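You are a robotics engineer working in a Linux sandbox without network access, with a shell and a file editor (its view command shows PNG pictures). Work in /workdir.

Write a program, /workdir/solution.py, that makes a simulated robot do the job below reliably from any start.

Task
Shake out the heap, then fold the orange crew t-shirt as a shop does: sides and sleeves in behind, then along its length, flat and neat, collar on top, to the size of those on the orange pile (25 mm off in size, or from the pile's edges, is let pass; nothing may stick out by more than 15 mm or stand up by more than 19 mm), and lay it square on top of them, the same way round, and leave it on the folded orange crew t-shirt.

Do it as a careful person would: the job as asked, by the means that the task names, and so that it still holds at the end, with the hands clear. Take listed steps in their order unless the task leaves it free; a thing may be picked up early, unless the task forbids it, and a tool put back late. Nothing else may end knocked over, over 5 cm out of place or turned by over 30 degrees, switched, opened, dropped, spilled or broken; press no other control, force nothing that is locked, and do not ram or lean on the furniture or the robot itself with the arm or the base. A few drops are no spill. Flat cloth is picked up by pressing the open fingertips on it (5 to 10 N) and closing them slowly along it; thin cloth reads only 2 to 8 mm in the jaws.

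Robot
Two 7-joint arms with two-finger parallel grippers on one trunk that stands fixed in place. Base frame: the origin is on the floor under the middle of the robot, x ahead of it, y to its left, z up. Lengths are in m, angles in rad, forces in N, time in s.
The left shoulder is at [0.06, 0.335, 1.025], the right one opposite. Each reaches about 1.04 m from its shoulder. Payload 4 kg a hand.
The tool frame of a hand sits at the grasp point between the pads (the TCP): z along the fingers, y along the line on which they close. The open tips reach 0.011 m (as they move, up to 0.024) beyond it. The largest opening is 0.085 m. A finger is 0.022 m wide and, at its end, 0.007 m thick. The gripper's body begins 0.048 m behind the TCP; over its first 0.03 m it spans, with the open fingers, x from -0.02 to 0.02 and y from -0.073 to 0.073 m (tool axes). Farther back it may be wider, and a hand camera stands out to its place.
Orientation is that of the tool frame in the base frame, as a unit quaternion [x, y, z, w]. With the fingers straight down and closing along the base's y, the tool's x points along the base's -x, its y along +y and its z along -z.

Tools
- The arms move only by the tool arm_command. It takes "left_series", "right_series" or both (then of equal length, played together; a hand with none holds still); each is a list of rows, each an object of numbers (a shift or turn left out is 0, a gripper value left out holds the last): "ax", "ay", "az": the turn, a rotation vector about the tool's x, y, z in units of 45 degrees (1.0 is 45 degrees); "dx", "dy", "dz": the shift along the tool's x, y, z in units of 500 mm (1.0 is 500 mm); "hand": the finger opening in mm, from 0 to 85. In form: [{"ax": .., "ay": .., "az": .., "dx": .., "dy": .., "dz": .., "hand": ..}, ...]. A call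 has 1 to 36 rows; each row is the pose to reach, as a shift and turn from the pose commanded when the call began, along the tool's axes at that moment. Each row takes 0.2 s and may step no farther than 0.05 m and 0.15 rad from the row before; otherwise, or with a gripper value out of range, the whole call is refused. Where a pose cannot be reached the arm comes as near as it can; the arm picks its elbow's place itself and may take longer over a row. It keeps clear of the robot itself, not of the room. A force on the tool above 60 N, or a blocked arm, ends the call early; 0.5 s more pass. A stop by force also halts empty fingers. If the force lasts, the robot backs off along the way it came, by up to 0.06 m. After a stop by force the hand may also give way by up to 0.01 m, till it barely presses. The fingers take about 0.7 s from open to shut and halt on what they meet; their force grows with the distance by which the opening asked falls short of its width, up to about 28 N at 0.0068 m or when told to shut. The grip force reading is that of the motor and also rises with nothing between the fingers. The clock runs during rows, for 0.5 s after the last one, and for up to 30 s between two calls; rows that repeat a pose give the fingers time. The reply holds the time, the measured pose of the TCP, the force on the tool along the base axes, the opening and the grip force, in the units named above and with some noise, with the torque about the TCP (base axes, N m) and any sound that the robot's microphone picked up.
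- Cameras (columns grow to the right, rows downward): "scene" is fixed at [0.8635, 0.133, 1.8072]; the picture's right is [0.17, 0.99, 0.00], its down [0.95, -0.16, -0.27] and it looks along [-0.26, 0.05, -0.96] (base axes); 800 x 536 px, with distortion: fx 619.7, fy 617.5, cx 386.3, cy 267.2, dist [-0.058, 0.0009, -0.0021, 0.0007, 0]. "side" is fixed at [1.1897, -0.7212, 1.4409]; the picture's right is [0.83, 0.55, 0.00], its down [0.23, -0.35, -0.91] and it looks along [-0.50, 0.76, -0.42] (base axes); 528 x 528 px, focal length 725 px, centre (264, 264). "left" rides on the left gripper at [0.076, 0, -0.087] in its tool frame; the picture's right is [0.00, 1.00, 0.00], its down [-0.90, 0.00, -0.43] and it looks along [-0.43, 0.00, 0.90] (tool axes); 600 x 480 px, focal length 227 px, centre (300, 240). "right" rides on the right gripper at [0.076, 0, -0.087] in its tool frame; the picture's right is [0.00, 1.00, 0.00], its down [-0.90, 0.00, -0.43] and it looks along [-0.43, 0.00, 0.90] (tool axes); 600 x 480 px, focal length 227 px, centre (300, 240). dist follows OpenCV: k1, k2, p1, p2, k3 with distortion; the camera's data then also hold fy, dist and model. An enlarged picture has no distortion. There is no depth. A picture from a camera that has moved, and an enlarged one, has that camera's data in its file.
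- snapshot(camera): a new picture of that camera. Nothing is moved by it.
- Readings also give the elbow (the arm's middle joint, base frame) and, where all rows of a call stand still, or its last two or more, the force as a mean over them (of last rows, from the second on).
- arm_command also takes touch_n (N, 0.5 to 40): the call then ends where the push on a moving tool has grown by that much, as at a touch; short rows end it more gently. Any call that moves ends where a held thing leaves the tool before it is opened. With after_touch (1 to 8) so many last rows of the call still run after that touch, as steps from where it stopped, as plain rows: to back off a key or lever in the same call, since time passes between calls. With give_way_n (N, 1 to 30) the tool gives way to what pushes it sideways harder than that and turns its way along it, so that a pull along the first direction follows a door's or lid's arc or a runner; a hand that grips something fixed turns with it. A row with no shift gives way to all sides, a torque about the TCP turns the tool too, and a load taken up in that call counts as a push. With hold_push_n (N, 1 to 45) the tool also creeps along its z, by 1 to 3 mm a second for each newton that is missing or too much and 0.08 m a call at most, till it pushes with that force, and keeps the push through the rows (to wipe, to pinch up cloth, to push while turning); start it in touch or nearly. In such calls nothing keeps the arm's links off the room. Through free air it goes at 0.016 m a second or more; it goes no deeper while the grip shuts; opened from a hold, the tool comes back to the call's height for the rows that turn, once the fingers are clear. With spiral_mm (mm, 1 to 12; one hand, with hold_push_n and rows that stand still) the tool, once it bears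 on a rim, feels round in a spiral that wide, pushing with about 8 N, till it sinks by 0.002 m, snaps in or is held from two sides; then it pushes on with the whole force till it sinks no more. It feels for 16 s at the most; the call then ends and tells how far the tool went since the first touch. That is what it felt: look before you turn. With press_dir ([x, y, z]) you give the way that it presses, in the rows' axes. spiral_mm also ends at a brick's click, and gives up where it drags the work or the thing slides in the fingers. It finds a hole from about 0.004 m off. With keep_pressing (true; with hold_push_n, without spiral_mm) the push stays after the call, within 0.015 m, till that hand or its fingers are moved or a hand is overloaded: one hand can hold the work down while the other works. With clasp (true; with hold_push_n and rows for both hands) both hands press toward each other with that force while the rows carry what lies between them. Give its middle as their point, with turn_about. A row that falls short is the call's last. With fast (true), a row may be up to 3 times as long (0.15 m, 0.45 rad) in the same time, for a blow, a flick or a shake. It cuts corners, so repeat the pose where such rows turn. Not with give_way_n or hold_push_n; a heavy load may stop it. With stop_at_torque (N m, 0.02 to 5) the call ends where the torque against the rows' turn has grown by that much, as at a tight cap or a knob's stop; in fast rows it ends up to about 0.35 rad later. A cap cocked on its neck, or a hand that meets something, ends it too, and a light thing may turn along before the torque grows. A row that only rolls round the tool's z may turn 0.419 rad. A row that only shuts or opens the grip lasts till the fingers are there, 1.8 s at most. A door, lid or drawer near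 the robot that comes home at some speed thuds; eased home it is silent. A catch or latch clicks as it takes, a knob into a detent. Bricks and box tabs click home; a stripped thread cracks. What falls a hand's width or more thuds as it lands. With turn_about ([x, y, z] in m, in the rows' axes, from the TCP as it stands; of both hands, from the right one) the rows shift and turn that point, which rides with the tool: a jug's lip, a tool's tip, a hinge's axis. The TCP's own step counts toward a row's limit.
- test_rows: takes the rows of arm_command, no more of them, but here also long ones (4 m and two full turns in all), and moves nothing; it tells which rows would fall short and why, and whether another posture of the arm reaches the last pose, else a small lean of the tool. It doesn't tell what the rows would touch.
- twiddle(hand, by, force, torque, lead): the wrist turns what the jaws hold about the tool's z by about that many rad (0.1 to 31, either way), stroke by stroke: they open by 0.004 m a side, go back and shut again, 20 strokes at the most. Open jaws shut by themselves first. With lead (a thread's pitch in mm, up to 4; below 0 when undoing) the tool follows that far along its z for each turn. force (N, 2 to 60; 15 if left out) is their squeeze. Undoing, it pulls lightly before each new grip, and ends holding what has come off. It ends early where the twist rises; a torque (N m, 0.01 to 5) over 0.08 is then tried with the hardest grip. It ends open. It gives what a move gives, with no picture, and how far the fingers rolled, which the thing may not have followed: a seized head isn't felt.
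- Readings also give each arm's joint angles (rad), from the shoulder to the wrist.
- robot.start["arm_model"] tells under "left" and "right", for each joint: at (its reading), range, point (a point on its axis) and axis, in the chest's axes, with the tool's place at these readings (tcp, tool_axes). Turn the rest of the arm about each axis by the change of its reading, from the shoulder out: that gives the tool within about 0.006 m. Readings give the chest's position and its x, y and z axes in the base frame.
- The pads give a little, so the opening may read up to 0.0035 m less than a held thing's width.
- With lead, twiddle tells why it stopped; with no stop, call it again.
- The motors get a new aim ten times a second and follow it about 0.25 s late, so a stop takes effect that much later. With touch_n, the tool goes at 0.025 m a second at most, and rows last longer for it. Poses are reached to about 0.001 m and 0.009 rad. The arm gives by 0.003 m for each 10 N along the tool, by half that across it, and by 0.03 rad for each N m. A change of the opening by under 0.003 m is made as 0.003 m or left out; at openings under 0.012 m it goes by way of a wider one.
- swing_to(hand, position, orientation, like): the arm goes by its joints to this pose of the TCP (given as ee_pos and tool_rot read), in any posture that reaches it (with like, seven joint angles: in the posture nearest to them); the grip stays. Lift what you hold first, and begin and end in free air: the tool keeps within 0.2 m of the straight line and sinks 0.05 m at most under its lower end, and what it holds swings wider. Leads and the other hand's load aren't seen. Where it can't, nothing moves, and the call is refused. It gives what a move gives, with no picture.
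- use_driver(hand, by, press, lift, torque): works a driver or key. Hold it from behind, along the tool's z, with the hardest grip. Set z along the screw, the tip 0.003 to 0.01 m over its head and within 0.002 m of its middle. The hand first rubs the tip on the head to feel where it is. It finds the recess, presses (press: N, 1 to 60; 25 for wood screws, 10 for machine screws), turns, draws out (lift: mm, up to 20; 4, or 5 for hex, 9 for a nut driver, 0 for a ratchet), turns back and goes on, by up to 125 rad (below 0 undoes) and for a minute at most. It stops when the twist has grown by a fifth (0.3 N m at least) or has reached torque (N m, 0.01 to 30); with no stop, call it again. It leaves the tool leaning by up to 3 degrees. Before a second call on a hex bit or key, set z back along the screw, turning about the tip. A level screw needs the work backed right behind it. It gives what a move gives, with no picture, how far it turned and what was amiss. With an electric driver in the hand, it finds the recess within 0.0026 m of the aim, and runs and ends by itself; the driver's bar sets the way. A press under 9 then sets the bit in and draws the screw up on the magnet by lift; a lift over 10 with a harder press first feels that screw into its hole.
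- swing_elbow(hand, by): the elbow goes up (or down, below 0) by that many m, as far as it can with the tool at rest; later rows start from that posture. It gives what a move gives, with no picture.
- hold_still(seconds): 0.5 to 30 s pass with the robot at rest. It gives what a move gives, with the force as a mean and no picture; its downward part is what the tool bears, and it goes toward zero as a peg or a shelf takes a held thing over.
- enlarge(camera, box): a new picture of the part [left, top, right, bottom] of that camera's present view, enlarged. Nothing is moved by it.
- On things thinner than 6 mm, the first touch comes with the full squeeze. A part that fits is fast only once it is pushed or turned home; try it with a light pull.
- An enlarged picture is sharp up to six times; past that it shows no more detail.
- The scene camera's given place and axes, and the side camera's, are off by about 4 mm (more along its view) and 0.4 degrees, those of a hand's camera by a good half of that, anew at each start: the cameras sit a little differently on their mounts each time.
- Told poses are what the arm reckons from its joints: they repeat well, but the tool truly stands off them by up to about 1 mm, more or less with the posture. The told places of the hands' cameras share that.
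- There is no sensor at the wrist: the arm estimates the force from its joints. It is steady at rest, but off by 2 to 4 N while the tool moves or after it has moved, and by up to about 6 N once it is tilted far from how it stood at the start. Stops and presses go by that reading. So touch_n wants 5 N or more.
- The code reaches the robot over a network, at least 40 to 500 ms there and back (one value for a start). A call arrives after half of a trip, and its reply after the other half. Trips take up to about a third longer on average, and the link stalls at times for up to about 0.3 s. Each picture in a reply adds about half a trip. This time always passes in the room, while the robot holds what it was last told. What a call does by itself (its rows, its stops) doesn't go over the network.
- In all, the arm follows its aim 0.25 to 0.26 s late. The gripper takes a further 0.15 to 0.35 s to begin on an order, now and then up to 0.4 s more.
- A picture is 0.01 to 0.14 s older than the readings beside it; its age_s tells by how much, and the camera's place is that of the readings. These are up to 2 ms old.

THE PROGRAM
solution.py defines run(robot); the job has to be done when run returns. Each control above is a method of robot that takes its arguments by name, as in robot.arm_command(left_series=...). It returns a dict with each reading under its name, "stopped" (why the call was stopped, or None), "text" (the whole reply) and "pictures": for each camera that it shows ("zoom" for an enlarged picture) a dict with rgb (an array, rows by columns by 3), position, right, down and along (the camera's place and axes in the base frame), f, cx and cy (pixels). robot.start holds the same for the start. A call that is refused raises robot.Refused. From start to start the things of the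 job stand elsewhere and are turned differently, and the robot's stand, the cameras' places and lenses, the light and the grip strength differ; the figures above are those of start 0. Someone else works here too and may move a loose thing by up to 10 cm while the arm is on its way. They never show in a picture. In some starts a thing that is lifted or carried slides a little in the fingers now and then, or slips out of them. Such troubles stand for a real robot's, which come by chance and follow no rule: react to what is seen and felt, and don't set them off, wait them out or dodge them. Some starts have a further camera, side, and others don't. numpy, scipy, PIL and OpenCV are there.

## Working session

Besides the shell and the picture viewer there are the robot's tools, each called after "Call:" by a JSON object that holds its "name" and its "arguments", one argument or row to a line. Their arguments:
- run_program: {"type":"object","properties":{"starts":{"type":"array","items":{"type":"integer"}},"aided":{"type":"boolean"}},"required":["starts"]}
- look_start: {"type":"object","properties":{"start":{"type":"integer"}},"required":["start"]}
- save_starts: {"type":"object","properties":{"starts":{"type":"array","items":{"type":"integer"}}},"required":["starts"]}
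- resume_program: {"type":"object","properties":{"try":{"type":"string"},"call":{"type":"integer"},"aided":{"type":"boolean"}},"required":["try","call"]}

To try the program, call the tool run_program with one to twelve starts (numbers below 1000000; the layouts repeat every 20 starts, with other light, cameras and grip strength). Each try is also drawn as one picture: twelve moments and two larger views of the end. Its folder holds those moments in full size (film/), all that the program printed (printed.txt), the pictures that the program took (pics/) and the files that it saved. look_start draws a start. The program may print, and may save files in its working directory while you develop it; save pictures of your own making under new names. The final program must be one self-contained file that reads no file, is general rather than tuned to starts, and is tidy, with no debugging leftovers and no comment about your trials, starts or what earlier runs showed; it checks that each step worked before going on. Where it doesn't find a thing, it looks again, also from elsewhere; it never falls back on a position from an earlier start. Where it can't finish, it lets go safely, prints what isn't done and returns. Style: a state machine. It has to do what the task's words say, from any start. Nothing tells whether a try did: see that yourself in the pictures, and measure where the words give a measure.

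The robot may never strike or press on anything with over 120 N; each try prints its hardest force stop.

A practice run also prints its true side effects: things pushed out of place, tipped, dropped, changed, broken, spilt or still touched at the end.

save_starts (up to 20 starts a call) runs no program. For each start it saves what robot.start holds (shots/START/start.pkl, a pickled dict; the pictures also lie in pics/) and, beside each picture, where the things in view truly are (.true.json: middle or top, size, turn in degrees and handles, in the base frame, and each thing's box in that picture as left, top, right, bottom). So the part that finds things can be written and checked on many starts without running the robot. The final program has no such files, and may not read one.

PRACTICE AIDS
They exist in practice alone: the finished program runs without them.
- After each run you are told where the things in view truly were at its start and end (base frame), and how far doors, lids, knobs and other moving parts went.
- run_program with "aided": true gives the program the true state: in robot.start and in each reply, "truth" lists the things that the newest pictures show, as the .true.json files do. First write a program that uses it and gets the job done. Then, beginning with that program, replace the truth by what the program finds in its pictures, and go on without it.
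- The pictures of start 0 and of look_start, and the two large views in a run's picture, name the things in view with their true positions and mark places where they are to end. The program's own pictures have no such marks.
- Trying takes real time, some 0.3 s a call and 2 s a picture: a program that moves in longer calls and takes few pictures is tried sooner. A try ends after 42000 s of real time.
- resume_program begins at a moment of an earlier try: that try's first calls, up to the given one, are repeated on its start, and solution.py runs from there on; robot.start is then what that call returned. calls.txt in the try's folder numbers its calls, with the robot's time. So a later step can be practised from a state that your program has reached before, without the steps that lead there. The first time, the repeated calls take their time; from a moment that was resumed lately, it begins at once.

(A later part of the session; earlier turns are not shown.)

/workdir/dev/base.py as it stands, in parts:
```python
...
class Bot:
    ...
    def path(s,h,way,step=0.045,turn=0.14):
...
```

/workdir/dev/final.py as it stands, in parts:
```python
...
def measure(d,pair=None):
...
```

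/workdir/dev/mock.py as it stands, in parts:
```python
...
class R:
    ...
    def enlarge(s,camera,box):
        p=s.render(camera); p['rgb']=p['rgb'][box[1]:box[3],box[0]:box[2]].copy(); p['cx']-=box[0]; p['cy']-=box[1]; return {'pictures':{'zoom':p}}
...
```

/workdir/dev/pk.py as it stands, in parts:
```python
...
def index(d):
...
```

Call:
{"name": "run_program", "arguments": {
  "starts": [3001,3023,3045,3060,3075,3086,3111,3127,3152,3178,3199,3202],
  "aided": true
}}

```text
start 3001: the program ran to its end; ended at 251 s after 125 calls; force stops 0; side effects: none; picture: runs/012_start3001/film.png
truly, at the start (base frame, m): orange pile top [0.661, 0.387, 0.785], turned -90.0 degrees; orange crew t-shirt middle [0.656, -0.005, 0.781], its own corners (two of the hem, then the upper outer ends) [[0.751, 0.007, 0.749], [0.648, -0.027, 0.741], [0.742, 0.102, 0.748], [0.731, -0.07, 0.741]], the middle of its top edge [0.55, 0.029, 0.744], 12% lying open; folded orange crew t-shirt middle [0.661, 0.393, 0.778], turned -89.0 degrees; folded orange crew t-shirt middle [0.667, 0.386, 0.758], turned -91.0 degrees; shirt board middle [0.661, 0.387, 0.744], turned -90.0 degrees
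truly, at the end (base frame, m): orange pile top [0.661, 0.387, 0.785], turned -90.0 degrees; orange crew t-shirt middle [0.651, 0.39, 0.802], its own corners (two of the hem, then the upper outer ends) [[0.754, 0.483, 0.793], [0.775, 0.325, 0.793], [0.756, 0.325, 0.806], [0.752, 0.468, 0.799]], the middle of its top edge [0.842, 0.384, 0.79], 31% lying open; folded orange crew t-shirt middle [0.661, 0.393, 0.778], turned -89.0 degrees; folded orange crew t-shirt middle [0.667, 0.386, 0.758], turned -91.0 degrees
Done: the shirt lies folded on the pile.

start 3023: the program ran to its end; ended at 222 s after 114 calls; force stops 0; side effects: none; picture: runs/012_start3023/film.png
truly, at the start (base frame, m): orange pile top [0.663, 0.452, 0.785], turned -87.0 degrees; orange crew t-shirt middle [0.644, 0.025, 0.781], its own corners (two of the hem, then the upper outer ends) [[0.549, 0.012, 0.749], [0.652, 0.047, 0.741], [0.558, -0.082, 0.748], [0.569, 0.089, 0.741]], the middle of its top edge [0.75, -0.01, 0.744], 12% lying open; folded orange crew t-shirt middle [0.663, 0.458, 0.778], turned -86.0 degrees; folded orange crew t-shirt middle [0.668, 0.453, 0.758], turned -89.0 degrees; shirt board middle [0.663, 0.452, 0.744], turned -87.0 degrees
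truly, at the end (base frame, m): orange pile top [0.663, 0.452, 0.785], turned -87.0 degrees; orange crew t-shirt middle [0.647, 0.454, 0.8], its own corners (two of the hem, then the upper outer ends) [[0.736, 0.541, 0.793], [0.739, 0.402, 0.794], [0.768, 0.417, 0.79], [0.758, 0.527, 0.789]], the middle of its top edge [0.854, 0.456, 0.786], 31% lying open; folded orange crew t-shirt middle [0.663, 0.458, 0.778], turned -86.0 degrees; folded orange crew t-shirt middle [0.668, 0.453, 0.758], turned -89.0 degrees
Done: the shirt lies folded on the pile.

start 3045: the program ran to its end; ended at 471 s after 239 calls; force stops 0; side effects: ct tee is still touched; picture: runs/012_start3045/film.png
truly, at the start (base frame, m): orange pile top [0.717, 0.396, 0.785], turned -85.0 degrees; orange crew t-shirt middle [0.644, 0.025, 0.781], its own corners (two of the hem, then the upper outer ends) [[0.549, 0.012, 0.749], [0.652, 0.047, 0.741], [0.558, -0.082, 0.748], [0.569, 0.089, 0.741]], the middle of its top edge [0.75, -0.01, 0.744], 12% lying open; folded orange crew t-shirt middle [0.716, 0.402, 0.778], turned -84.0 degrees; folded orange crew t-shirt middle [0.721, 0.4, 0.758], turned -87.0 degrees; shirt board middle [0.717, 0.396, 0.744], turned -85.0 degrees
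truly, at the end (base frame, m): orange pile top [0.717, 0.396, 0.785], turned -85.0 degrees; orange crew t-shirt middle [0.615, -0.389, 0.817], its own corners (two of the hem, then the upper outer ends) [[0.592, -0.617, 1.004], [0.587, -0.631, 0.9], [0.613, -0.183, 0.751], [0.7, -0.361, 0.741]], the middle of its top edge [0.732, -0.194, 0.751], 24% lying open
inspect: the shirt has a part that stands up
error Wall()

start 3060: the program ran to its end; ended at 250 s after 114 calls; force stops 0; side effects: none; picture: runs/012_start3060/film.png
truly, at the start (base frame, m): orange pile top [0.72, 0.431, 0.785], turned -76.0 degrees; orange crew t-shirt middle [0.644, 0.025, 0.781], its own corners (two of the hem, then the upper outer ends) [[0.549, 0.012, 0.749], [0.652, 0.047, 0.741], [0.558, -0.082, 0.748], [0.569, 0.089, 0.741]], the middle of its top edge [0.75, -0.01, 0.744], 12% lying open; folded orange crew t-shirt middle [0.718, 0.436, 0.778], turned -75.0 degrees
truly, at the end (base frame, m): orange pile top [0.72, 0.431, 0.785], turned -76.0 degrees; orange crew t-shirt middle [0.704, 0.429, 0.803], its own corners (two of the hem, then the upper outer ends) [[0.761, 0.596, 0.785], [0.817, 0.384, 0.795], [0.822, 0.393, 0.793], [0.767, 0.523, 0.789]], the middle of its top edge [0.89, 0.467, 0.79], 30% lying open; folded orange crew t-shirt middle [0.718, 0.436, 0.778], turned -75.0 degrees; folded orange crew t-shirt middle [0.723, 0.432, 0.758], turned -78.0 degrees
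inspect: the shirt has a part that sticks out and has a part that stands up

start 3075: the program ran to its end; ended at 232 s after 115 calls; force stops 0; side effects: none; picture: runs/012_start3075/film.png
truly, at the start (base frame, m): orange pile top [0.671, 0.441, 0.785], turned -111.0 degrees; orange crew t-shirt middle [0.656, -0.005, 0.781], its own corners (two of the hem, then the upper outer ends) [[0.751, 0.008, 0.749], [0.648, -0.027, 0.741], [0.742, 0.102, 0.748], [0.731, -0.069, 0.741]], the middle of its top edge [0.55, 0.029, 0.744], 12% lying open; folded orange crew t-shirt middle [0.673, 0.446, 0.778], turned -110.0 degrees; folded orange crew t-shirt middle [0.672, 0.447, 0.758], turned -112.0 degrees; shirt board middle [0.671, 0.441, 0.744], turned -111.0 degrees
truly, at the end (base frame, m): orange pile top [0.671, 0.441, 0.785], turned -111.0 degrees; orange crew t-shirt middle [0.644, 0.457, 0.801], its own corners (two of the hem, then the upper outer ends) [[0.79, 0.509, 0.793], [0.731, 0.341, 0.796], [0.727, 0.363, 0.798], [0.74, 0.518, 0.798]], the middle of its top edge [0.824, 0.412, 0.79], 30% lying open; folded orange crew t-shirt middle [0.673, 0.446, 0.778], turned -110.0 degrees; folded orange crew t-shirt middle [0.672, 0.447, 0.758], turned -112.0 degrees
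Done: the shirt lies folded on the pile.

start 3086: the program ran to its end; ended at 252 s after 114 calls; force stops 0; side effects: none; picture: runs/012_start3086/film.png
truly, at the start (base frame, m): orange pile top [0.65, 0.444, 0.785], turned -84.0 degrees; orange crew t-shirt middle [0.644, 0.025, 0.781], its own corners (two of the hem, then the upper outer ends) [[0.549, 0.012, 0.749], [0.652, 0.047, 0.741], [0.558, -0.082, 0.748], [0.569, 0.089, 0.741]], the middle of its top edge [0.75, -0.01, 0.744], 12% lying open; folded orange crew t-shirt middle [0.649, 0.449, 0.778], turned -82.0 degrees; folded orange crew t-shirt middle [0.654, 0.45, 0.758], turned -85.0 degrees; shirt board middle [0.65, 0.444, 0.744], turned -84.0 degrees
truly, at the end (base frame, m): orange pile top [0.65, 0.444, 0.785], turned -84.0 degrees; orange crew t-shirt middle [0.649, 0.445, 0.802], its own corners (two of the hem, then the upper outer ends) [[0.734, 0.586, 0.793], [0.741, 0.391, 0.8], [0.774, 0.391, 0.789], [0.741, 0.518, 0.789]], the middle of its top edge [0.845, 0.455, 0.773], 32% lying open; folded orange crew t-shirt middle [0.649, 0.449, 0.778], turned -82.0 degrees; folded orange crew t-shirt middle [0.654, 0.45, 0.758], turned -85.0 degrees
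inspect: the shirt has a part that stands up

start 3111: the program ran to its end; ended at 468 s after 212 calls; force stops 0; side effects: ct tee is still touched; picture: runs/012_start3111/film.png
truly, at the start (base frame, m): orange pile top [0.657, 0.425, 0.785], turned -75.0 degrees; orange crew t-shirt middle [0.644, 0.025, 0.781], its own corners (two of the hem, then the upper outer ends) [[0.549, 0.012, 0.749], [0.652, 0.047, 0.741], [0.558, -0.082, 0.748], [0.569, 0.089, 0.741]], the middle of its top edge [0.75, -0.009, 0.744], 12% lying open; folded orange crew t-shirt middle [0.656, 0.43, 0.778], turned -74.0 degrees; folded orange crew t-shirt middle [0.66, 0.425, 0.758], turned -76.0 degrees; shirt board middle [0.657, 0.425, 0.744], turned -75.0 degrees
truly, at the end (base frame, m): orange pile top [0.657, 0.425, 0.785], turned -75.0 degrees; orange crew t-shirt middle [0.514, -0.148, 0.753], its own corners (two of the hem, then the upper outer ends) [[0.418, -0.519, 0.756], [0.429, -0.23, 0.742], [0.477, 0.194, 0.742], [0.802, -0.265, 0.741]], the middle of its top edge [0.643, 0.08, 0.744], 51% lying open; folded orange crew t-shirt middle [0.66, 0.425, 0.758], turned -76.0 degrees; folded orange crew t-shirt middle [0.656, 0.43, 0.778], turned -74.0 degrees; shirt board middle [0.657, 0.425, 0.744], turned -75.0 degrees
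fold_sides the shirt is not as wide as the pile
error Wall()

start 3127: the program ran to its end; ended at 538 s after 323 calls; force stops 0; side effects: none; picture: runs/012_start3127/film.png
truly, at the start (base frame, m): orange pile top [0.708, 0.422, 0.785], turned -83.0 degrees; orange crew t-shirt middle [0.644, 0.025, 0.781], its own corners (two of the hem, then the upper outer ends) [[0.549, 0.012, 0.749], [0.652, 0.047, 0.741], [0.558, -0.082, 0.748], [0.569, 0.089, 0.741]], the middle of its top edge [0.75, -0.01, 0.744], 12% lying open; folded orange crew t-shirt middle [0.707, 0.428, 0.778], turned -82.0 degrees; folded orange crew t-shirt middle [0.712, 0.429, 0.758], turned -84.0 degrees; shirt board middle [0.708, 0.422, 0.744], turned -83.0 degrees
truly, at the end (base frame, m): orange pile top [0.708, 0.422, 0.785], turned -83.0 degrees; orange crew t-shirt middle [0.581, -0.135, 0.745], its own corners (two of the hem, then the upper outer ends) [[0.502, 0.221, 0.744], [0.732, -0.056, 0.755], [0.488, -0.495, 0.736], [0.89, -0.005, 0.743]], the middle of its top edge [0.729, -0.353, 0.742], 62% lying open
fold_sides the shirt is not as wide as the pile
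pick a hand did not get to its place
pick a hand did not get to its place
pick a hand did not get to its place
pick a hand did not get to its place
pick a hand did not get to its place
pick a hand did not get to its place
pick a hand did not get to its place
pick a hand did not get to its place
pick a hand did not get to its place
pick a hand did not get to its place
pick a hand did not get to its place
Not done: the shirt is not folded or laid on the pile.

start 3152: the program ran to its end; ended at 549 s after 337 calls; force stops 0; side effects: none; picture: runs/012_start3152/film.png
truly, at the start (base frame, m): orange pile top [0.711, 0.407, 0.785], turned -96.0 degrees; orange crew t-shirt middle [0.656, -0.005, 0.781], its own corners (two of the hem, then the upper outer ends) [[0.751, 0.007, 0.749], [0.648, -0.027, 0.741], [0.742, 0.102, 0.748], [0.731, -0.07, 0.741]], the middle of its top edge [0.55, 0.029, 0.744], 12% lying open; folded orange crew t-shirt middle [0.711, 0.413, 0.778], turned -94.0 degrees; folded orange crew t-shirt middle [0.716, 0.399, 0.758], turned -97.0 degrees
truly, at the end (base frame, m): orange pile top [0.711, 0.407, 0.785], turned -96.0 degrees; orange crew t-shirt middle [0.666, -0.076, 0.743], its own corners (two of the hem, then the upper outer ends) [[1.026, -0.312, 0.742], [1.023, 0.136, 0.742], [0.457, 0.183, 0.741], [0.451, -0.351, 0.742]], the middle of its top edge [0.378, -0.07, 0.698], 92% lying open
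spread no cloth in the left hand
pick a hand did not get to its place
pick a hand did not get to its place
pick a hand did not get to its place
pick a hand did not get to its place
pick a hand did not get to its place
pick a hand did not get to its place
pick a hand did not get to its place
pick a hand did not get to its place
pick a hand did not get to its place
pick a hand did not get to its place
pick a hand did not get to its place
Not done: the shirt is not folded or laid on the pile.

start 3178: the program ran to its end; ended at 314 s after 172 calls; force stops 0; side effects: none; picture: runs/012_start3178/film.png
truly, at the start (base frame, m): orange pile top [0.637, 0.4, 0.785], turned -78.0 degrees; orange crew t-shirt middle [0.656, -0.005, 0.781], its own corners (two of the hem, then the upper outer ends) [[0.751, 0.008, 0.749], [0.648, -0.027, 0.741], [0.742, 0.102, 0.748], [0.731, -0.069, 0.741]], the middle of its top edge [0.55, 0.029, 0.744], 12% lying open; folded orange crew t-shirt middle [0.636, 0.406, 0.778], turned -77.0 degrees; folded orange crew t-shirt middle [0.641, 0.404, 0.758], turned -80.0 degrees; shirt board middle [0.637, 0.4, 0.744], turned -78.0 degrees
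truly, at the end (base frame, m): orange pile top [0.637, 0.4, 0.785], turned -78.0 degrees; orange crew t-shirt middle [0.637, -0.134, 0.75], its own corners (two of the hem, then the upper outer ends) [[0.52, -0.334, 0.744], [0.625, -0.417, 0.742], [0.945, -0.242, 0.741], [0.459, 0.185, 0.762]], the middle of its top edge [0.741, 0.051, 0.742], 67% lying open
trail a corner lies out of the left hand's reach
trail a corner lies out of the left hand's reach
trail a corner lies out of the left hand's reach
trail a corner lies out of the left hand's reach
pick a corner lies out of the right hand's reach
pick a corner lies out of the right hand's reach
pick a corner lies out of the right hand's reach
pick a corner lies out of the right hand's reach
pick a corner lies out of the right hand's reach
pick a corner lies out of the right hand's reach
pick a corner lies out of the right hand's reach
pick a corner lies out of the right hand's reach
Not done: the shirt is not folded or laid on the pile.

start 3199: the program ran to its end; ended at 22 s after 12 calls; force stops 0; side effects: none; picture: runs/012_start3199/film.png
truly, at the start (base frame, m): orange pile top [0.642, 0.443, 0.785], turned -89.0 degrees; orange crew t-shirt middle [0.644, 0.025, 0.781], its own corners (two of the hem, then the upper outer ends) [[0.549, 0.012, 0.749], [0.652, 0.047, 0.741], [0.558, -0.082, 0.748], [0.569, 0.089, 0.741]], the middle of its top edge [0.75, -0.01, 0.744], 12% lying open; folded orange crew t-shirt middle [0.642, 0.449, 0.778], turned -88.0 degrees; folded orange crew t-shirt middle [0.647, 0.443, 0.758], turned -90.0 degrees; shirt board middle [0.642, 0.443, 0.744], turned -89.0 degrees
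truly, at the end (base frame, m): orange pile top [0.642, 0.443, 0.785], turned -89.0 degrees; orange crew t-shirt middle [0.644, 0.025, 0.781], its own corners (two of the hem, then the upper outer ends) [[0.549, 0.012, 0.749], [0.652, 0.047, 0.741], [0.558, -0.082, 0.748], [0.569, 0.089, 0.741]], the middle of its top edge [0.75, -0.01, 0.744], 12% lying open
solution.py:812: RuntimeWarning: Mean of empty slice.
  place = corner + inset * unit(nearby.mean(axis=0) - corner)
  ret = um.true_divide(
solution.py:347: RuntimeWarning: invalid value encountered in cast
  return np.round((np.asarray(point)[..., :2] - GRID_ORIGIN) / CELL).astype(int)
error IndexError('index -9223372036854775808 is out of bounds for axis 0 with size 550')

start 3202: the program ran to its end; ended at 264 s after 127 calls; force stops 0; side effects: none; picture: runs/012_start3202/film.png
truly, at the start (base frame, m): orange pile top [0.708, 0.397, 0.785], turned -81.0 degrees; orange crew t-shirt middle [0.644, 0.025, 0.781], its own corners (two of the hem, then the upper outer ends) [[0.549, 0.012, 0.749], [0.652, 0.047, 0.741], [0.558, -0.082, 0.748], [0.569, 0.089, 0.741]], the middle of its top edge [0.75, -0.009, 0.744], 12% lying open; folded orange crew t-shirt middle [0.707, 0.403, 0.778], turned -80.0 degrees; folded orange crew t-shirt middle [0.712, 0.404, 0.758], turned -82.0 degrees; shirt board middle [0.708, 0.397, 0.744], turned -81.0 degrees
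truly, at the end (base frame, m): orange pile top [0.708, 0.397, 0.785], turned -81.0 degrees; orange crew t-shirt middle [0.683, 0.39, 0.802], its own corners (two of the hem, then the upper outer ends) [[0.786, 0.476, 0.79], [0.803, 0.33, 0.801], [0.801, 0.32, 0.81], [0.761, 0.499, 0.81]], the middle of its top edge [0.864, 0.427, 0.79], 31% lying open; folded orange crew t-shirt middle [0.707, 0.403, 0.778], turned -80.0 degrees; folded orange crew t-shirt middle [0.711, 0.404, 0.758], turned -82.0 degrees
span no cloth in the left hand
Done: the shirt lies folded on the pile.
```

```bash
cd /workdir; for d in runs/012_*; do echo "== ${d: -4} $(grep VAR $d/log.txt) $(grep '== STATE' $d/log.txt | awk '{printf "%s ", substr($3,1,6)}' | cut -c1-220)"; grep -E 'after side right|packet|TOP' $d/log.txt | cut -c1-200 | head -4;  grep FINAL $d/log.txt | grep -o "top_z': [0-9.]*"; done; python3 - <<'E'
import sys,cv2,numpy as np,re
sys.path.insert(0,'dev'); from final import *; from pk import index
ims=[]
for k in (3001,3023,3045,3060,3075,3086,3202):
    d='runs/012_start%d'%k; p=[x[0] for x in index(d) if re.search('enlarge.*view_pile_top|enlarge.*over_pile',x[1])][1:3]; t,o=measure(d,p); print(t); ims.append(o)
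ims.append(ims[0]*0); cv2.imwrite('view/a.png',np.vstack([np.hstack(ims[:4]),np.hstack(ims[4:])]))
E
```

```text
== 3001 VAR 1 (0.013, 0.023, '') begin survey pick trail span hang_b survey spread survey fold_s fold_l carry inspec 
   after side right [133, 133, 135, 137, 137, 137, 138, 134] [135, 135, 137, 139, 141, 144, 142, 136]
   packet [0.364, -0.123] -1.7 0.347 0.274
   TOP size [0.375, 0.31] lo [-0.183, -0.143] hi [0.192, 0.167] h [0.03, 0.034, 0.048]
top_z': 0.828
== 3023 VAR 3 (0.013, 0.023, '') begin survey pick trail span hang_b survey spread survey fold_s fold_l carry inspec 
   after side right [138, 135, 134, 131, 126, 125, 122, 117] [130, 133, 136, 139, 144, 147, 150, 153]
   packet [0.364, -0.069] -0.3 0.367 0.274
   TOP size [0.389, 0.293] lo [-0.191, -0.144] hi [0.198, 0.149] h [0.027, 0.031, 0.039]
top_z': 0.825
== 3045 VAR 5 (0.013, 0.023, 'again') begin survey pick trail span hang_b survey spread survey fold_s fold_l carry inspec take_o trail span hang_b pick trail span hang_b pick trail span hang_b pick trail span hang_b pick trail 
   after side right [134, 131, 130, 132, 131, 132, 132, 129] [124, 127, 128, 132, 139, 142, 145, 147]
   packet [0.365, -0.121] -0.6 0.334 0.278
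   TOP size [0.375, 0.293] lo [-0.19, -0.147] hi [0.185, 0.146] h [0.031, 0.037, 0.052]
   TOP size [0.376, 0.293] lo [-0.19, -0.147] hi [0.185, 0.146] h [0.03, 0.036, 0.052]
top_z': 0.831
== 3060 VAR 0 (0.013, 0.023, '') begin survey pick trail span hang_b survey spread survey fold_s fold_l carry inspec 
   after side right [131, 133, 133, 134, 136, 135, 133, 132] [139, 139, 140, 142, 142, 143, 139, 134]
   packet [0.356, -0.135] 1.8 0.347 0.274
   TOP size [0.367, 0.317] lo [-0.181, -0.149] hi [0.186, 0.168] h [0.024, 0.028, 0.045]
top_z': 0.836
== 3075 VAR 15 (0.013, 0.023, '') begin survey pick trail span hang_b survey spread survey fold_s fold_l carry inspec 
   after side right [134, 134, 135, 135, 133, 132, 130, 129] [138, 142, 145, 147, 149, 148, 148, 145]
   packet [0.356, -0.078] 1.5 0.347 0.288
   TOP size [0.39, 0.312] lo [-0.206, -0.146] hi [0.183, 0.166] h [0.03, 0.034, 0.046]
top_z': 0.824
== 3086 VAR 6 (0.027, 0.019, '') begin survey pick trail span hang_b survey spread survey fold_s fold_l carry inspec 
   after side right [142, 142, 139, 139, 136, 132, 129, 125] [136, 135, 135, 139, 140, 140, 137, 137]
   packet [0.358, -0.093] 0.3 0.365 0.28
   TOP size [0.381, 0.311] lo [-0.18, -0.149] hi [0.201, 0.162] h [0.03, 0.036, 0.096]
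top_z': 0.828
== 3111 VAR 11 (0.027, 0.019, '') begin survey pick trail span hang_b survey spread survey fold_s recove survey pick trail span hang_b pick trail span hang_b survey spread survey spread survey spread survey pick trail span hang_b 
   after side right [143, 141, 138, 136, 132, 128, 120, 120] [127, 129, 131, 133, 135, 135, 135, 137]
== 3127 VAR 7 (0.027, 0.019, 'again') begin survey pick trail span hang_b survey spread survey fold_s recove survey pick trail span hang_b pick trail span hang_b survey pick recove survey pick recove survey pick recove survey pick recove survey pick recove s
   after side right [111, 112, 113, 112, 113, 116, 115, 114] [152, 153, 152, 150, 149, 148, 147, 144]
== 3152 VAR 12 (0.013, 0.023, 'slip') begin survey pick trail span hang_b survey spread recove trail span hang_b survey pick trail span hang_b pick trail span hang_b survey spread survey pick recove survey pick recove survey pick recove survey pick recove su
== 3178 VAR 18 (0.027, 0.019, 'far') begin survey pick trail recove trail recove trail recove trail recove survey pick trail span hang_b pick trail span hang_b pick trail span hang_b survey pick recove survey pick recove survey pick recove survey pick recov
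== 3199 VAR 19 (0.013, 0.023, 'left') begin survey pick 
== 3202 VAR 2 (0.013, 0.023, 'centre') begin survey pick trail span recove trail span hang_b survey spread survey fold_s fold_l carry inspec 
   after side right [133, 133, 132, 136, 136, 134, 132, 129] [147, 150, 152, 152, 152, 150, 147, 145]
   packet [0.356, -0.153] 2.5 0.349 0.288
   TOP size [0.37, 0.305] lo [-0.193, -0.155] hi [0.177, 0.15] h [0.025, 0.031, 0.042]
top_z': 0.828
3001 L  166  169  158  147  143  137  137 | R -132 -135 -139 -139 -141 -140 -139 | near -180 -181 -174 far  190 | size 312 x 372
3023 L  151  149  149  142  139  139  138 | R -140 -137 -141 -135 -133 -133 -134 | near -192 -193 -189 far  195 | size 295 x 389
3045 L  143  145  141  138  135  133  135 | R -144 -146 -146 -147 -147 -143 -142 | near -181 -184 -184 far  184 | size 292 x 372
3060 L  152  153  166  144  140  135  134 | R -140 -147 -144 -141 -141 -136 -140 | near -174 -180 -178 far  183 | size 315 x 365
3075 L  148  161  156  146  140  135  133 | R -136 -136 -145 -144 -140 -139 -143 | near -208 -192 -188 far  178 | size 310 x 387
3086 L  158  158  148  142  138  133  128 | R -146 -147 -146 -143 -146 -146 -138 | near -173 -174 -172 far  199 | size 305 x 376
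3202 L  148  149  147  142  139  137  135 | R -148 -155 -153 -149 -149 -151 -150 | near -187 -191 -191 far  175 | size 304 x 370
```

View /workdir/view/a.png

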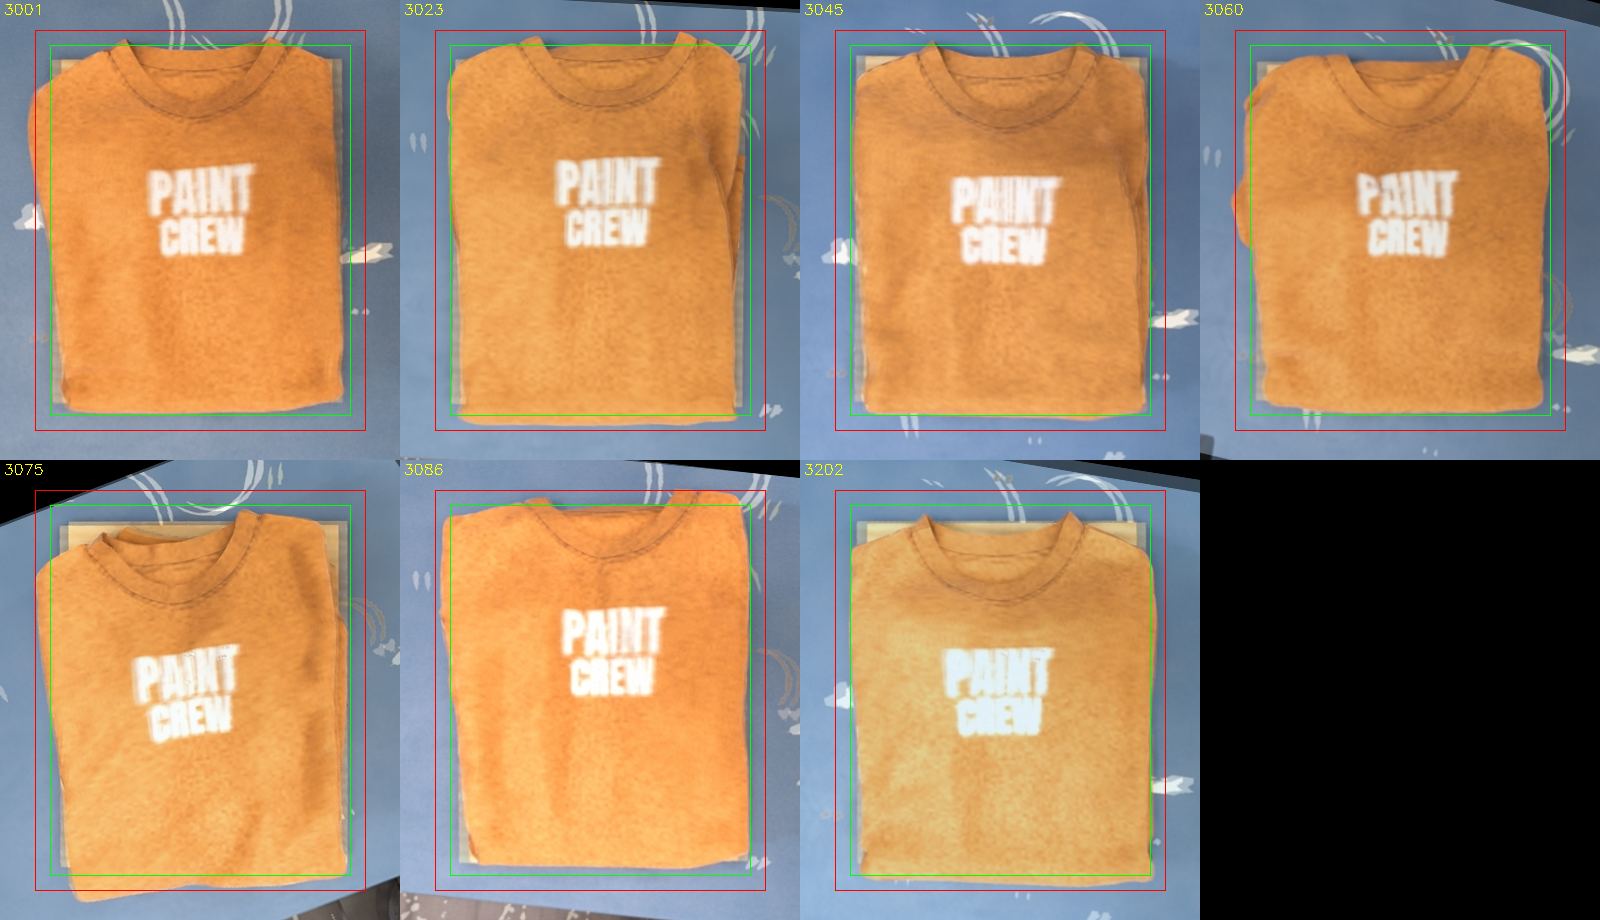

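```bash
cd /workdir && ls && wc -l src/* dev/*.py && cat src/1_head* src/2_arms*
```

```text
dev
pics
runs
shots
solution.py
src
start0
view
    77 src/1_head.py
   261 src/2_arms.py
   259 src/3_sight.py
   100 src/4_scene.py
   522 src/5_job.py
    51 dev/base.py
    27 dev/cam.py
    12 dev/e1.py
    26 dev/e2.py
    80 dev/e3.py
   117 dev/e4.py
   159 dev/e5.py
    33 dev/final.py
    30 dev/hmap.py
    12 dev/insp.py
    25 dev/keys.py
    30 dev/kin.py
    12 dev/ktrace.py
   183 dev/lib.py
    90 dev/mock.py
    40 dev/mock0.py
    18 dev/montage.py
    80 dev/ov10.py
   121 dev/ov8.py
   102 dev/ov9.py
    42 dev/ov_log.py
    25 dev/pk.py
    11 dev/replay.py
  1238 dev/sol_b8.py
    33 dev/t1.py
    13 dev/t2.py
    14 dev/t3.py
    19 dev/tops.py
    16 dev/tv.py
  3878 total
"""Shake out a heaped T-shirt, fold it as a shop does and lay it on the pile.

Cloth that hangs from one corner has the opposite corner lowest. That leads from
the heap to a hold on both sleeves, and from there to the hem. Laid out by its
hem, back up, the shirt has its sides and then its hem end folded over. Lifted by
that fold, it turns collar side up as it is laid on the pile. The hand cameras
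check every step.

Lengths are in m, angles in rad, and places in the robot's base frame.
"""

import re
from collections import namedtuple

import cv2
import numpy as np
from scipy import ndimage
from scipy.spatial.transform import Rotation

HANDS = ("left", "right")
OTHER = {"left": "right", "right": "left"}
SIDE = {"left": 1.0, "right": -1.0}
UP = np.array([0.0, 0.0, 1.0])

# The robot. A hand's "tip" is the point between the ends of its shut fingers.
SHOULDER = {hand: np.array([0.06, 0.335 * SIDE[hand], 1.025]) for hand in HANDS}
UPPER_ARM, FOREARM, WRIST_TO_TIP, TCP_TO_TIP = 0.4208, 0.3143, 0.3335, 0.024
WRIST_BEND, FOLDED_ARM = 1.97, 0.3
FULL_REACH, PINCH_REACH = 1.06, 1.032
OPEN, EMPTY_GAP = 0.085, 0.0007

# Where the hands look from, and by how much they shift to look again.
LOOKOUT = {"left": np.array([0.49, 0.14, 1.29]), "right": np.array([0.49, -0.2, 1.29])}
OTHER_VIEWS = ((0.15, 0.1, 0.05), (0.0, -0.12, 0.12), (0.25, 0.0, -0.05))

# The shirt, spread out.
BODY_WIDTH, BODY_LENGTH, SLEEVE_SPAN, DIAGONAL = 0.46, 0.675, 0.68, 0.78
SLEEVE_FROM_HEM, ARMPIT_FROM_HEM = 0.56, 0.4

# The folds. The allowances make up for the cloth that a crease takes and that a pinch drags.
# The sides are folded narrower than the pile, as they ease apart while the shirt hangs.
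HEM_FROM_EDGE = 0.63
NARROWER = {"hem": 0.013, "sleeve": 0.023}
SIDE_ALLOWANCE = {"hem": -0.001, "sleeve": 0.024}
LENGTH_ALLOWANCE = 0.04
CARRY_INSET = 0.04

# What the task lets pass, and when the robot stops trying (s).
OFF_SIZE, STICK_OUT, STAND_UP = 0.025, 0.015, 0.019
MOST_TROUBLES, LAST_RESTART = 12, 600


class Trouble(Exception):
    """A step did not work; the job goes on from a new look."""


class Slipped(Trouble):
    """Cloth has left a hand."""


class Missing(Trouble):
    """The shirt is not to be seen on the table."""


def unit(vector):
    vector = np.asarray(vector, float)
    return vector / (np.linalg.norm(vector) + 1e-12)


def distance(a, b):
    return float(np.linalg.norm(np.subtract(a, b)))


def raised(point, height):
    return np.array([point[0], point[1], height])


# ---------------------------------------------------------------------------- arms

# A point on a hand's way. What is left out stays as it is; pace is the step per row.
Via = namedtuple("Via", "tip turn grip pace", defaults=(None,) * 4)


def aim(yaw=0.0, tilt=0.0):
    """Fingers down and then tilted toward the yaw, with the camera ahead of them."""
    return Rotation.from_euler("ZYX", [yaw, -tilt, np.pi])


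def bearing(hand, point):
    return np.arctan2(point[1] - SHOULDER[hand][1], point[0] - SHOULDER[hand][0])


def reach(hand, point):
    return distance(point, SHOULDER[hand])


def attainable(hand, tip, fingers, arm):
    """Whether an arm stretched to no more than that length can point its fingers so."""
    wrist = tip - WRIST_TO_TIP * fingers - SHOULDER[hand]
    span = np.linalg.norm(wrist)
    if not FOLDED_ARM <= span <= arm:
        return False
    out = wrist / span
    dip = np.arccos(np.clip((span**2 + FOREARM**2 - UPPER_ARM**2) / (2 * span * FOREARM), -1, 1))
    forearm = np.cos(dip) * out - np.sin(dip) * unit(UP - out * out[2])
    return forearm @ fingers > np.cos(WRIST_BEND)


def leaned(hand, tip, turn):
    """The orientation, leaned as far as the reach needs: outward for far places, down for near ones."""
    fingers = turn.apply(UP)
    arm = max(np.interp(tip[2], [0.82, 1.1], [0.725, 0.7]),
              min(0.7335, reach(hand, tip) - WRIST_TO_TIP + 0.006))
    if attainable(hand, tip, fingers, arm):
        return turn
    line = -UP if reach(hand, tip - WRIST_TO_TIP * fingers) < FOLDED_ARM else unit(tip - SHOULDER[hand])
    axis = unit(np.cross(fingers, line))
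    across = np.cross(axis, fingers)

    def will_do(angle):
        return attainable(hand, tip, fingers * np.cos(angle) + across * np.sin(angle), arm)

    most = np.arccos(min(fingers @ line, 1.0))
    high = next((angle for angle in np.arange(0.1, most, 0.1) if will_do(angle)), most)
    low = max(high - 0.1, 0.0)
    for _ in range(7):
        middle = (low + high) / 2
        low, high = (low, middle) if will_do(middle) else (middle, high)
    return Rotation.from_rotvec(axis * high) * turn


def level_aim(hand, tip, yaw=None, tilt=0.0):
    """The steepest orientation near that yaw which gets there with both fingertips level."""
    straight = bearing(hand, tip)
    yaw = straight if yaw is None else yaw
    for share in np.linspace(0, 1, 6):
        for lean in np.arange(tilt, 0.76 + 0.4 * share, 0.02):
            turn = aim(yaw + (straight - yaw) * share, lean)
            if attainable(hand, tip, turn.apply(UP), 0.718):
                return turn
    return aim(straight, 1.15)


def fingertip_drop(turn, opening):
    """How far the lowest edge of the tilted fingertips lies under the tip."""
    x_axis, y_axis, _ = np.abs(turn.inv().apply(UP))
    return 0.011 * x_axis + (opening / 2 + 0.007) * y_axis


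def between(start, end, share):
    return start * Rotation.from_rotvec((start.inv() * end).as_rotvec() * share)


def tcp_of(pose):
    return pose.tip - TCP_TO_TIP * pose.turn.apply(UP)


def rows_needed(start, end, step, turn):
    return max(distance(tcp_of(start), tcp_of(end)) / step, (start.turn.inv() * end.turn).magnitude() / turn)


class Arms:
    """Moves the hands along ways given in the base frame, and watches their grips."""

    def __init__(self, robot):
        self.robot = robot
        self.readings = robot.start
        self.holding = set()

    def turn(self, hand):
        return Rotation.from_quat(self.readings[hand + "_tool_rot"])

    def tip(self, hand):
        return self.readings[hand + "_ee_pos"] + TCP_TO_TIP * self.turn(hand).apply(UP)

    def pose(self, hand):
        return Via(self.tip(hand), self.turn(hand))

    def spread(self):
        return distance(self.tip("left"), self.tip("right"))

    def time(self):
        return self.readings["time"]

    def picture(self, hand):
        return self.robot.snapshot(camera=hand)["pictures"][hand]

    def move(self, ways, pace=0.047, **options):
        """Takes each hand through its vias; vias of the same number are passed together."""
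        poses = {hand: self.pose(hand) for hand in ways}
        paths = {hand: [] for hand in ways}
        fastest = 0.0
        for number in range(max(map(len, ways.values()))):
            vias = {hand: way[number] if number < len(way) else Via() for hand, way in ways.items()}
            step = min((via.pace for via in vias.values() if via.pace), default=pace)
            goals = {hand: Via(*(old if new is None else new for old, new in zip(poses[hand], via)))
                     for hand, via in vias.items()}
            for hand, leg in self._leg(poses, goals, step).items():
                paths[hand] += leg
            poses, fastest = goals, max(fastest, step)
        self.play(paths, **options, **({"fast": True} if fastest > 0.05 else {}))

    @staticmethod
    def _leg(starts, goals, step):
        """Evenly timed poses on straight lines, held within reach."""
        def pose_at(hand, share):
            start, goal = starts[hand], goals[hand]
            tip = start.tip + (np.asarray(goal.tip) - start.tip) * share
            tip = SHOULDER[hand] + (tip - SHOULDER[hand]) * min(1.0, FULL_REACH / reach(hand, tip))
            return Via(tip, leaned(hand, tip, between(start.turn, goal.turn, share)), goal.grip)

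        shares = np.linspace(0, 1, 13)
        cost = np.full(len(shares) - 1, 1e-6)
        for hand in starts:
            poses = [pose_at(hand, share) for share in shares]
            cost = np.maximum(cost, [rows_needed(a, b, step, 0.3 if step > 0.05 else 0.135)
                                     for a, b in zip(poses, poses[1:])])
        total = np.concatenate([[0], np.cumsum(cost)])
        count = max(1, int(np.ceil(total[-1] - 0.01)))
        even = np.interp(np.arange(1, count + 1) / count * total[-1], total, shares)
        return {hand: [pose_at(hand, share) for share in even] for hand in starts}

    def _within_limits(self, paths, scale):
        """The paths, with every step that is too long for one row cut into pieces."""
        last = {hand: self.pose(hand) for hand in paths}
        result = {hand: [] for hand in paths}
        for poses in zip(*paths.values()):
            poses = dict(zip(paths, poses))
            count = 1 + int(max(rows_needed(last[hand], poses[hand], 0.0495 * scale, 0.148 * scale) for hand in paths))
            for hand, end in poses.items():
                start = last[hand]
                result[hand] += [Via(start.tip + (end.tip - start.tip) * k / count,
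                                     between(start.turn, end.turn, k / count), end.grip)
                                 for k in range(1, count + 1)]
            last = poses
        return result

    def _rows(self, hand, poses):
        origin, back = tcp_of(self.pose(hand)), self.turn(hand).inv()
        rows = []
        for pose in poses:
            shift = back.apply(tcp_of(pose) - origin) / 0.5
            turn = (back * pose.turn).as_rotvec() / (np.pi / 4)
            row = dict(zip(("dx", "dy", "dz", "ax", "ay", "az"), map(float, (*shift, *turn))))
            if pose.grip is not None:
                row["hand"] = 1000 * float(pose.grip)
            rows.append(row)
        return rows

    def play(self, paths, **options):
        """Plays poses row by row, and goes on after a call that ended early for no harm."""
        for _ in range(10):
            paths = self._within_limits(paths, 3 if options.get("fast") else 1)
            count = len(next(iter(paths.values())))
            series = {hand + "_series": self._rows(hand, path[:36]) for hand, path in paths.items()}
            self.readings = self.robot.arm_command(**series, **options)
            stop = self.readings["stopped"] or ""
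            if "passed its limit" in stop or "blocked" in stop:
                raise Trouble("a hand met something")
            self._check_grips()
            if "as much as was asked" in stop:
                return
            early = re.search(r"(?:stopped in|out of reach.*?) row (\d+)", self.readings["text"])
            done = int(early.group(1)) if early else min(count, 36)
            if stop:
                done -= 1
            elif done >= count:
                if max(distance(self.tip(hand), path[-1].tip) for hand, path in paths.items()) < 0.06:
                    return
                break
            elif early:
                done = min(done + 1, count - 1)
            paths = {hand: path[done:] for hand, path in paths.items()}
        raise Trouble("a hand did not get to its place")

    def _check_grips(self):
        empty = {hand for hand in self.holding if self.readings[hand + "_finger_gap"] < EMPTY_GAP}
        self.holding -= empty
        if empty:
            raise Slipped("no cloth in the %s hand" % " and the ".join(sorted(empty)))

    def swing(self, hand, tip):
        """Brings an empty hand to a place for looking down, with the elbow up."""
        pose = Via(tip, aim(0, 0.35))
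        self.readings = self.robot.swing_to(
            hand=hand, position=tcp_of(pose).tolist(), orientation=pose.turn.as_quat().tolist(),
            like=[-SIDE[hand] * bearing(hand, tip), 0.1, 0, 1.0, 0, 1.65, 0])

    def contorted(self, hand):
        joints = self.readings[hand + "_joint angles"]
        return joints[1] < 0 or abs(joints[2]) > 0.55 or abs(joints[4]) > 0.9

    def pinch(self, openings, rows, slides=None):
        """Presses the open fingertips on the cloth for so many rows, shuts them along it and tries the hold.

        A hand with a slide moves by it while it shuts, so that one of its fingers stays in place.
        Gives the height of the surface that was felt.
        """
        paths = {}
        for hand, opening in openings.items():
            tip, turn = self.tip(hand), self.turn(hand)
            paths[hand] = [Via(tip, turn, opening)] * rows
            if slides:
                paths[hand] += [Via(tip + share * raised(slides[hand], 0), turn, opening + share * (0.014 - opening))
                                for share in (1 / 3, 2 / 3, 1)]
            paths[hand].append(paths[hand][-1]._replace(grip=0.0))
        down = unit(np.mean([self.turn(hand).inv().apply(-UP) for hand in openings], axis=0))
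        self.play(paths, hold_push_n=8, press_dir=down.tolist())
        surface = min(self.tip(hand)[2] - fingertip_drop(self.turn(hand), 0) for hand in openings) - 0.002
        self.holding |= set(openings)
        self.move({hand: [Via(self.tip(hand) + 0.022 * UP, grip=0.0)] for hand in openings})
        return surface

    def release(self, ways, opening=0.045):
        """Opens the hands where they are, then takes them along their ways."""
        self.holding -= set(ways)
        self.move({hand: [Via(grip=opening), Via()] + way for hand, way in ways.items()})

    def shake(self, times):
        """Jerks the holding hands down and up about the shoulders."""
        dips = [Rotation.from_rotvec([0, angle, 0]) for angle in [0.13, 0.26, 0.13, 0] * times + [0]]
        self.play({hand: [Via(SHOULDER[hand] + dip.apply(self.tip(hand) - SHOULDER[hand]), dip * self.turn(hand))
                          for dip in dips] for hand in sorted(self.holding)}, fast=True)

    def pull_taut(self, expected):
        """Draws the hands apart till the cloth resists, eases off, and gives the taut length."""
        def apart(by):
            return {hand: [Via(self.tip(hand) + (0, SIDE[hand] * by / 2, 0))] for hand in HANDS}

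        for force in (5.5, 8):
            self.move(apart(expected + 0.05 - self.spread()), 0.005, touch_n=force)
            length = self.spread()
            self.move(apart(-0.016))
            if length > 0.93 * expected:
                break
        return length
```

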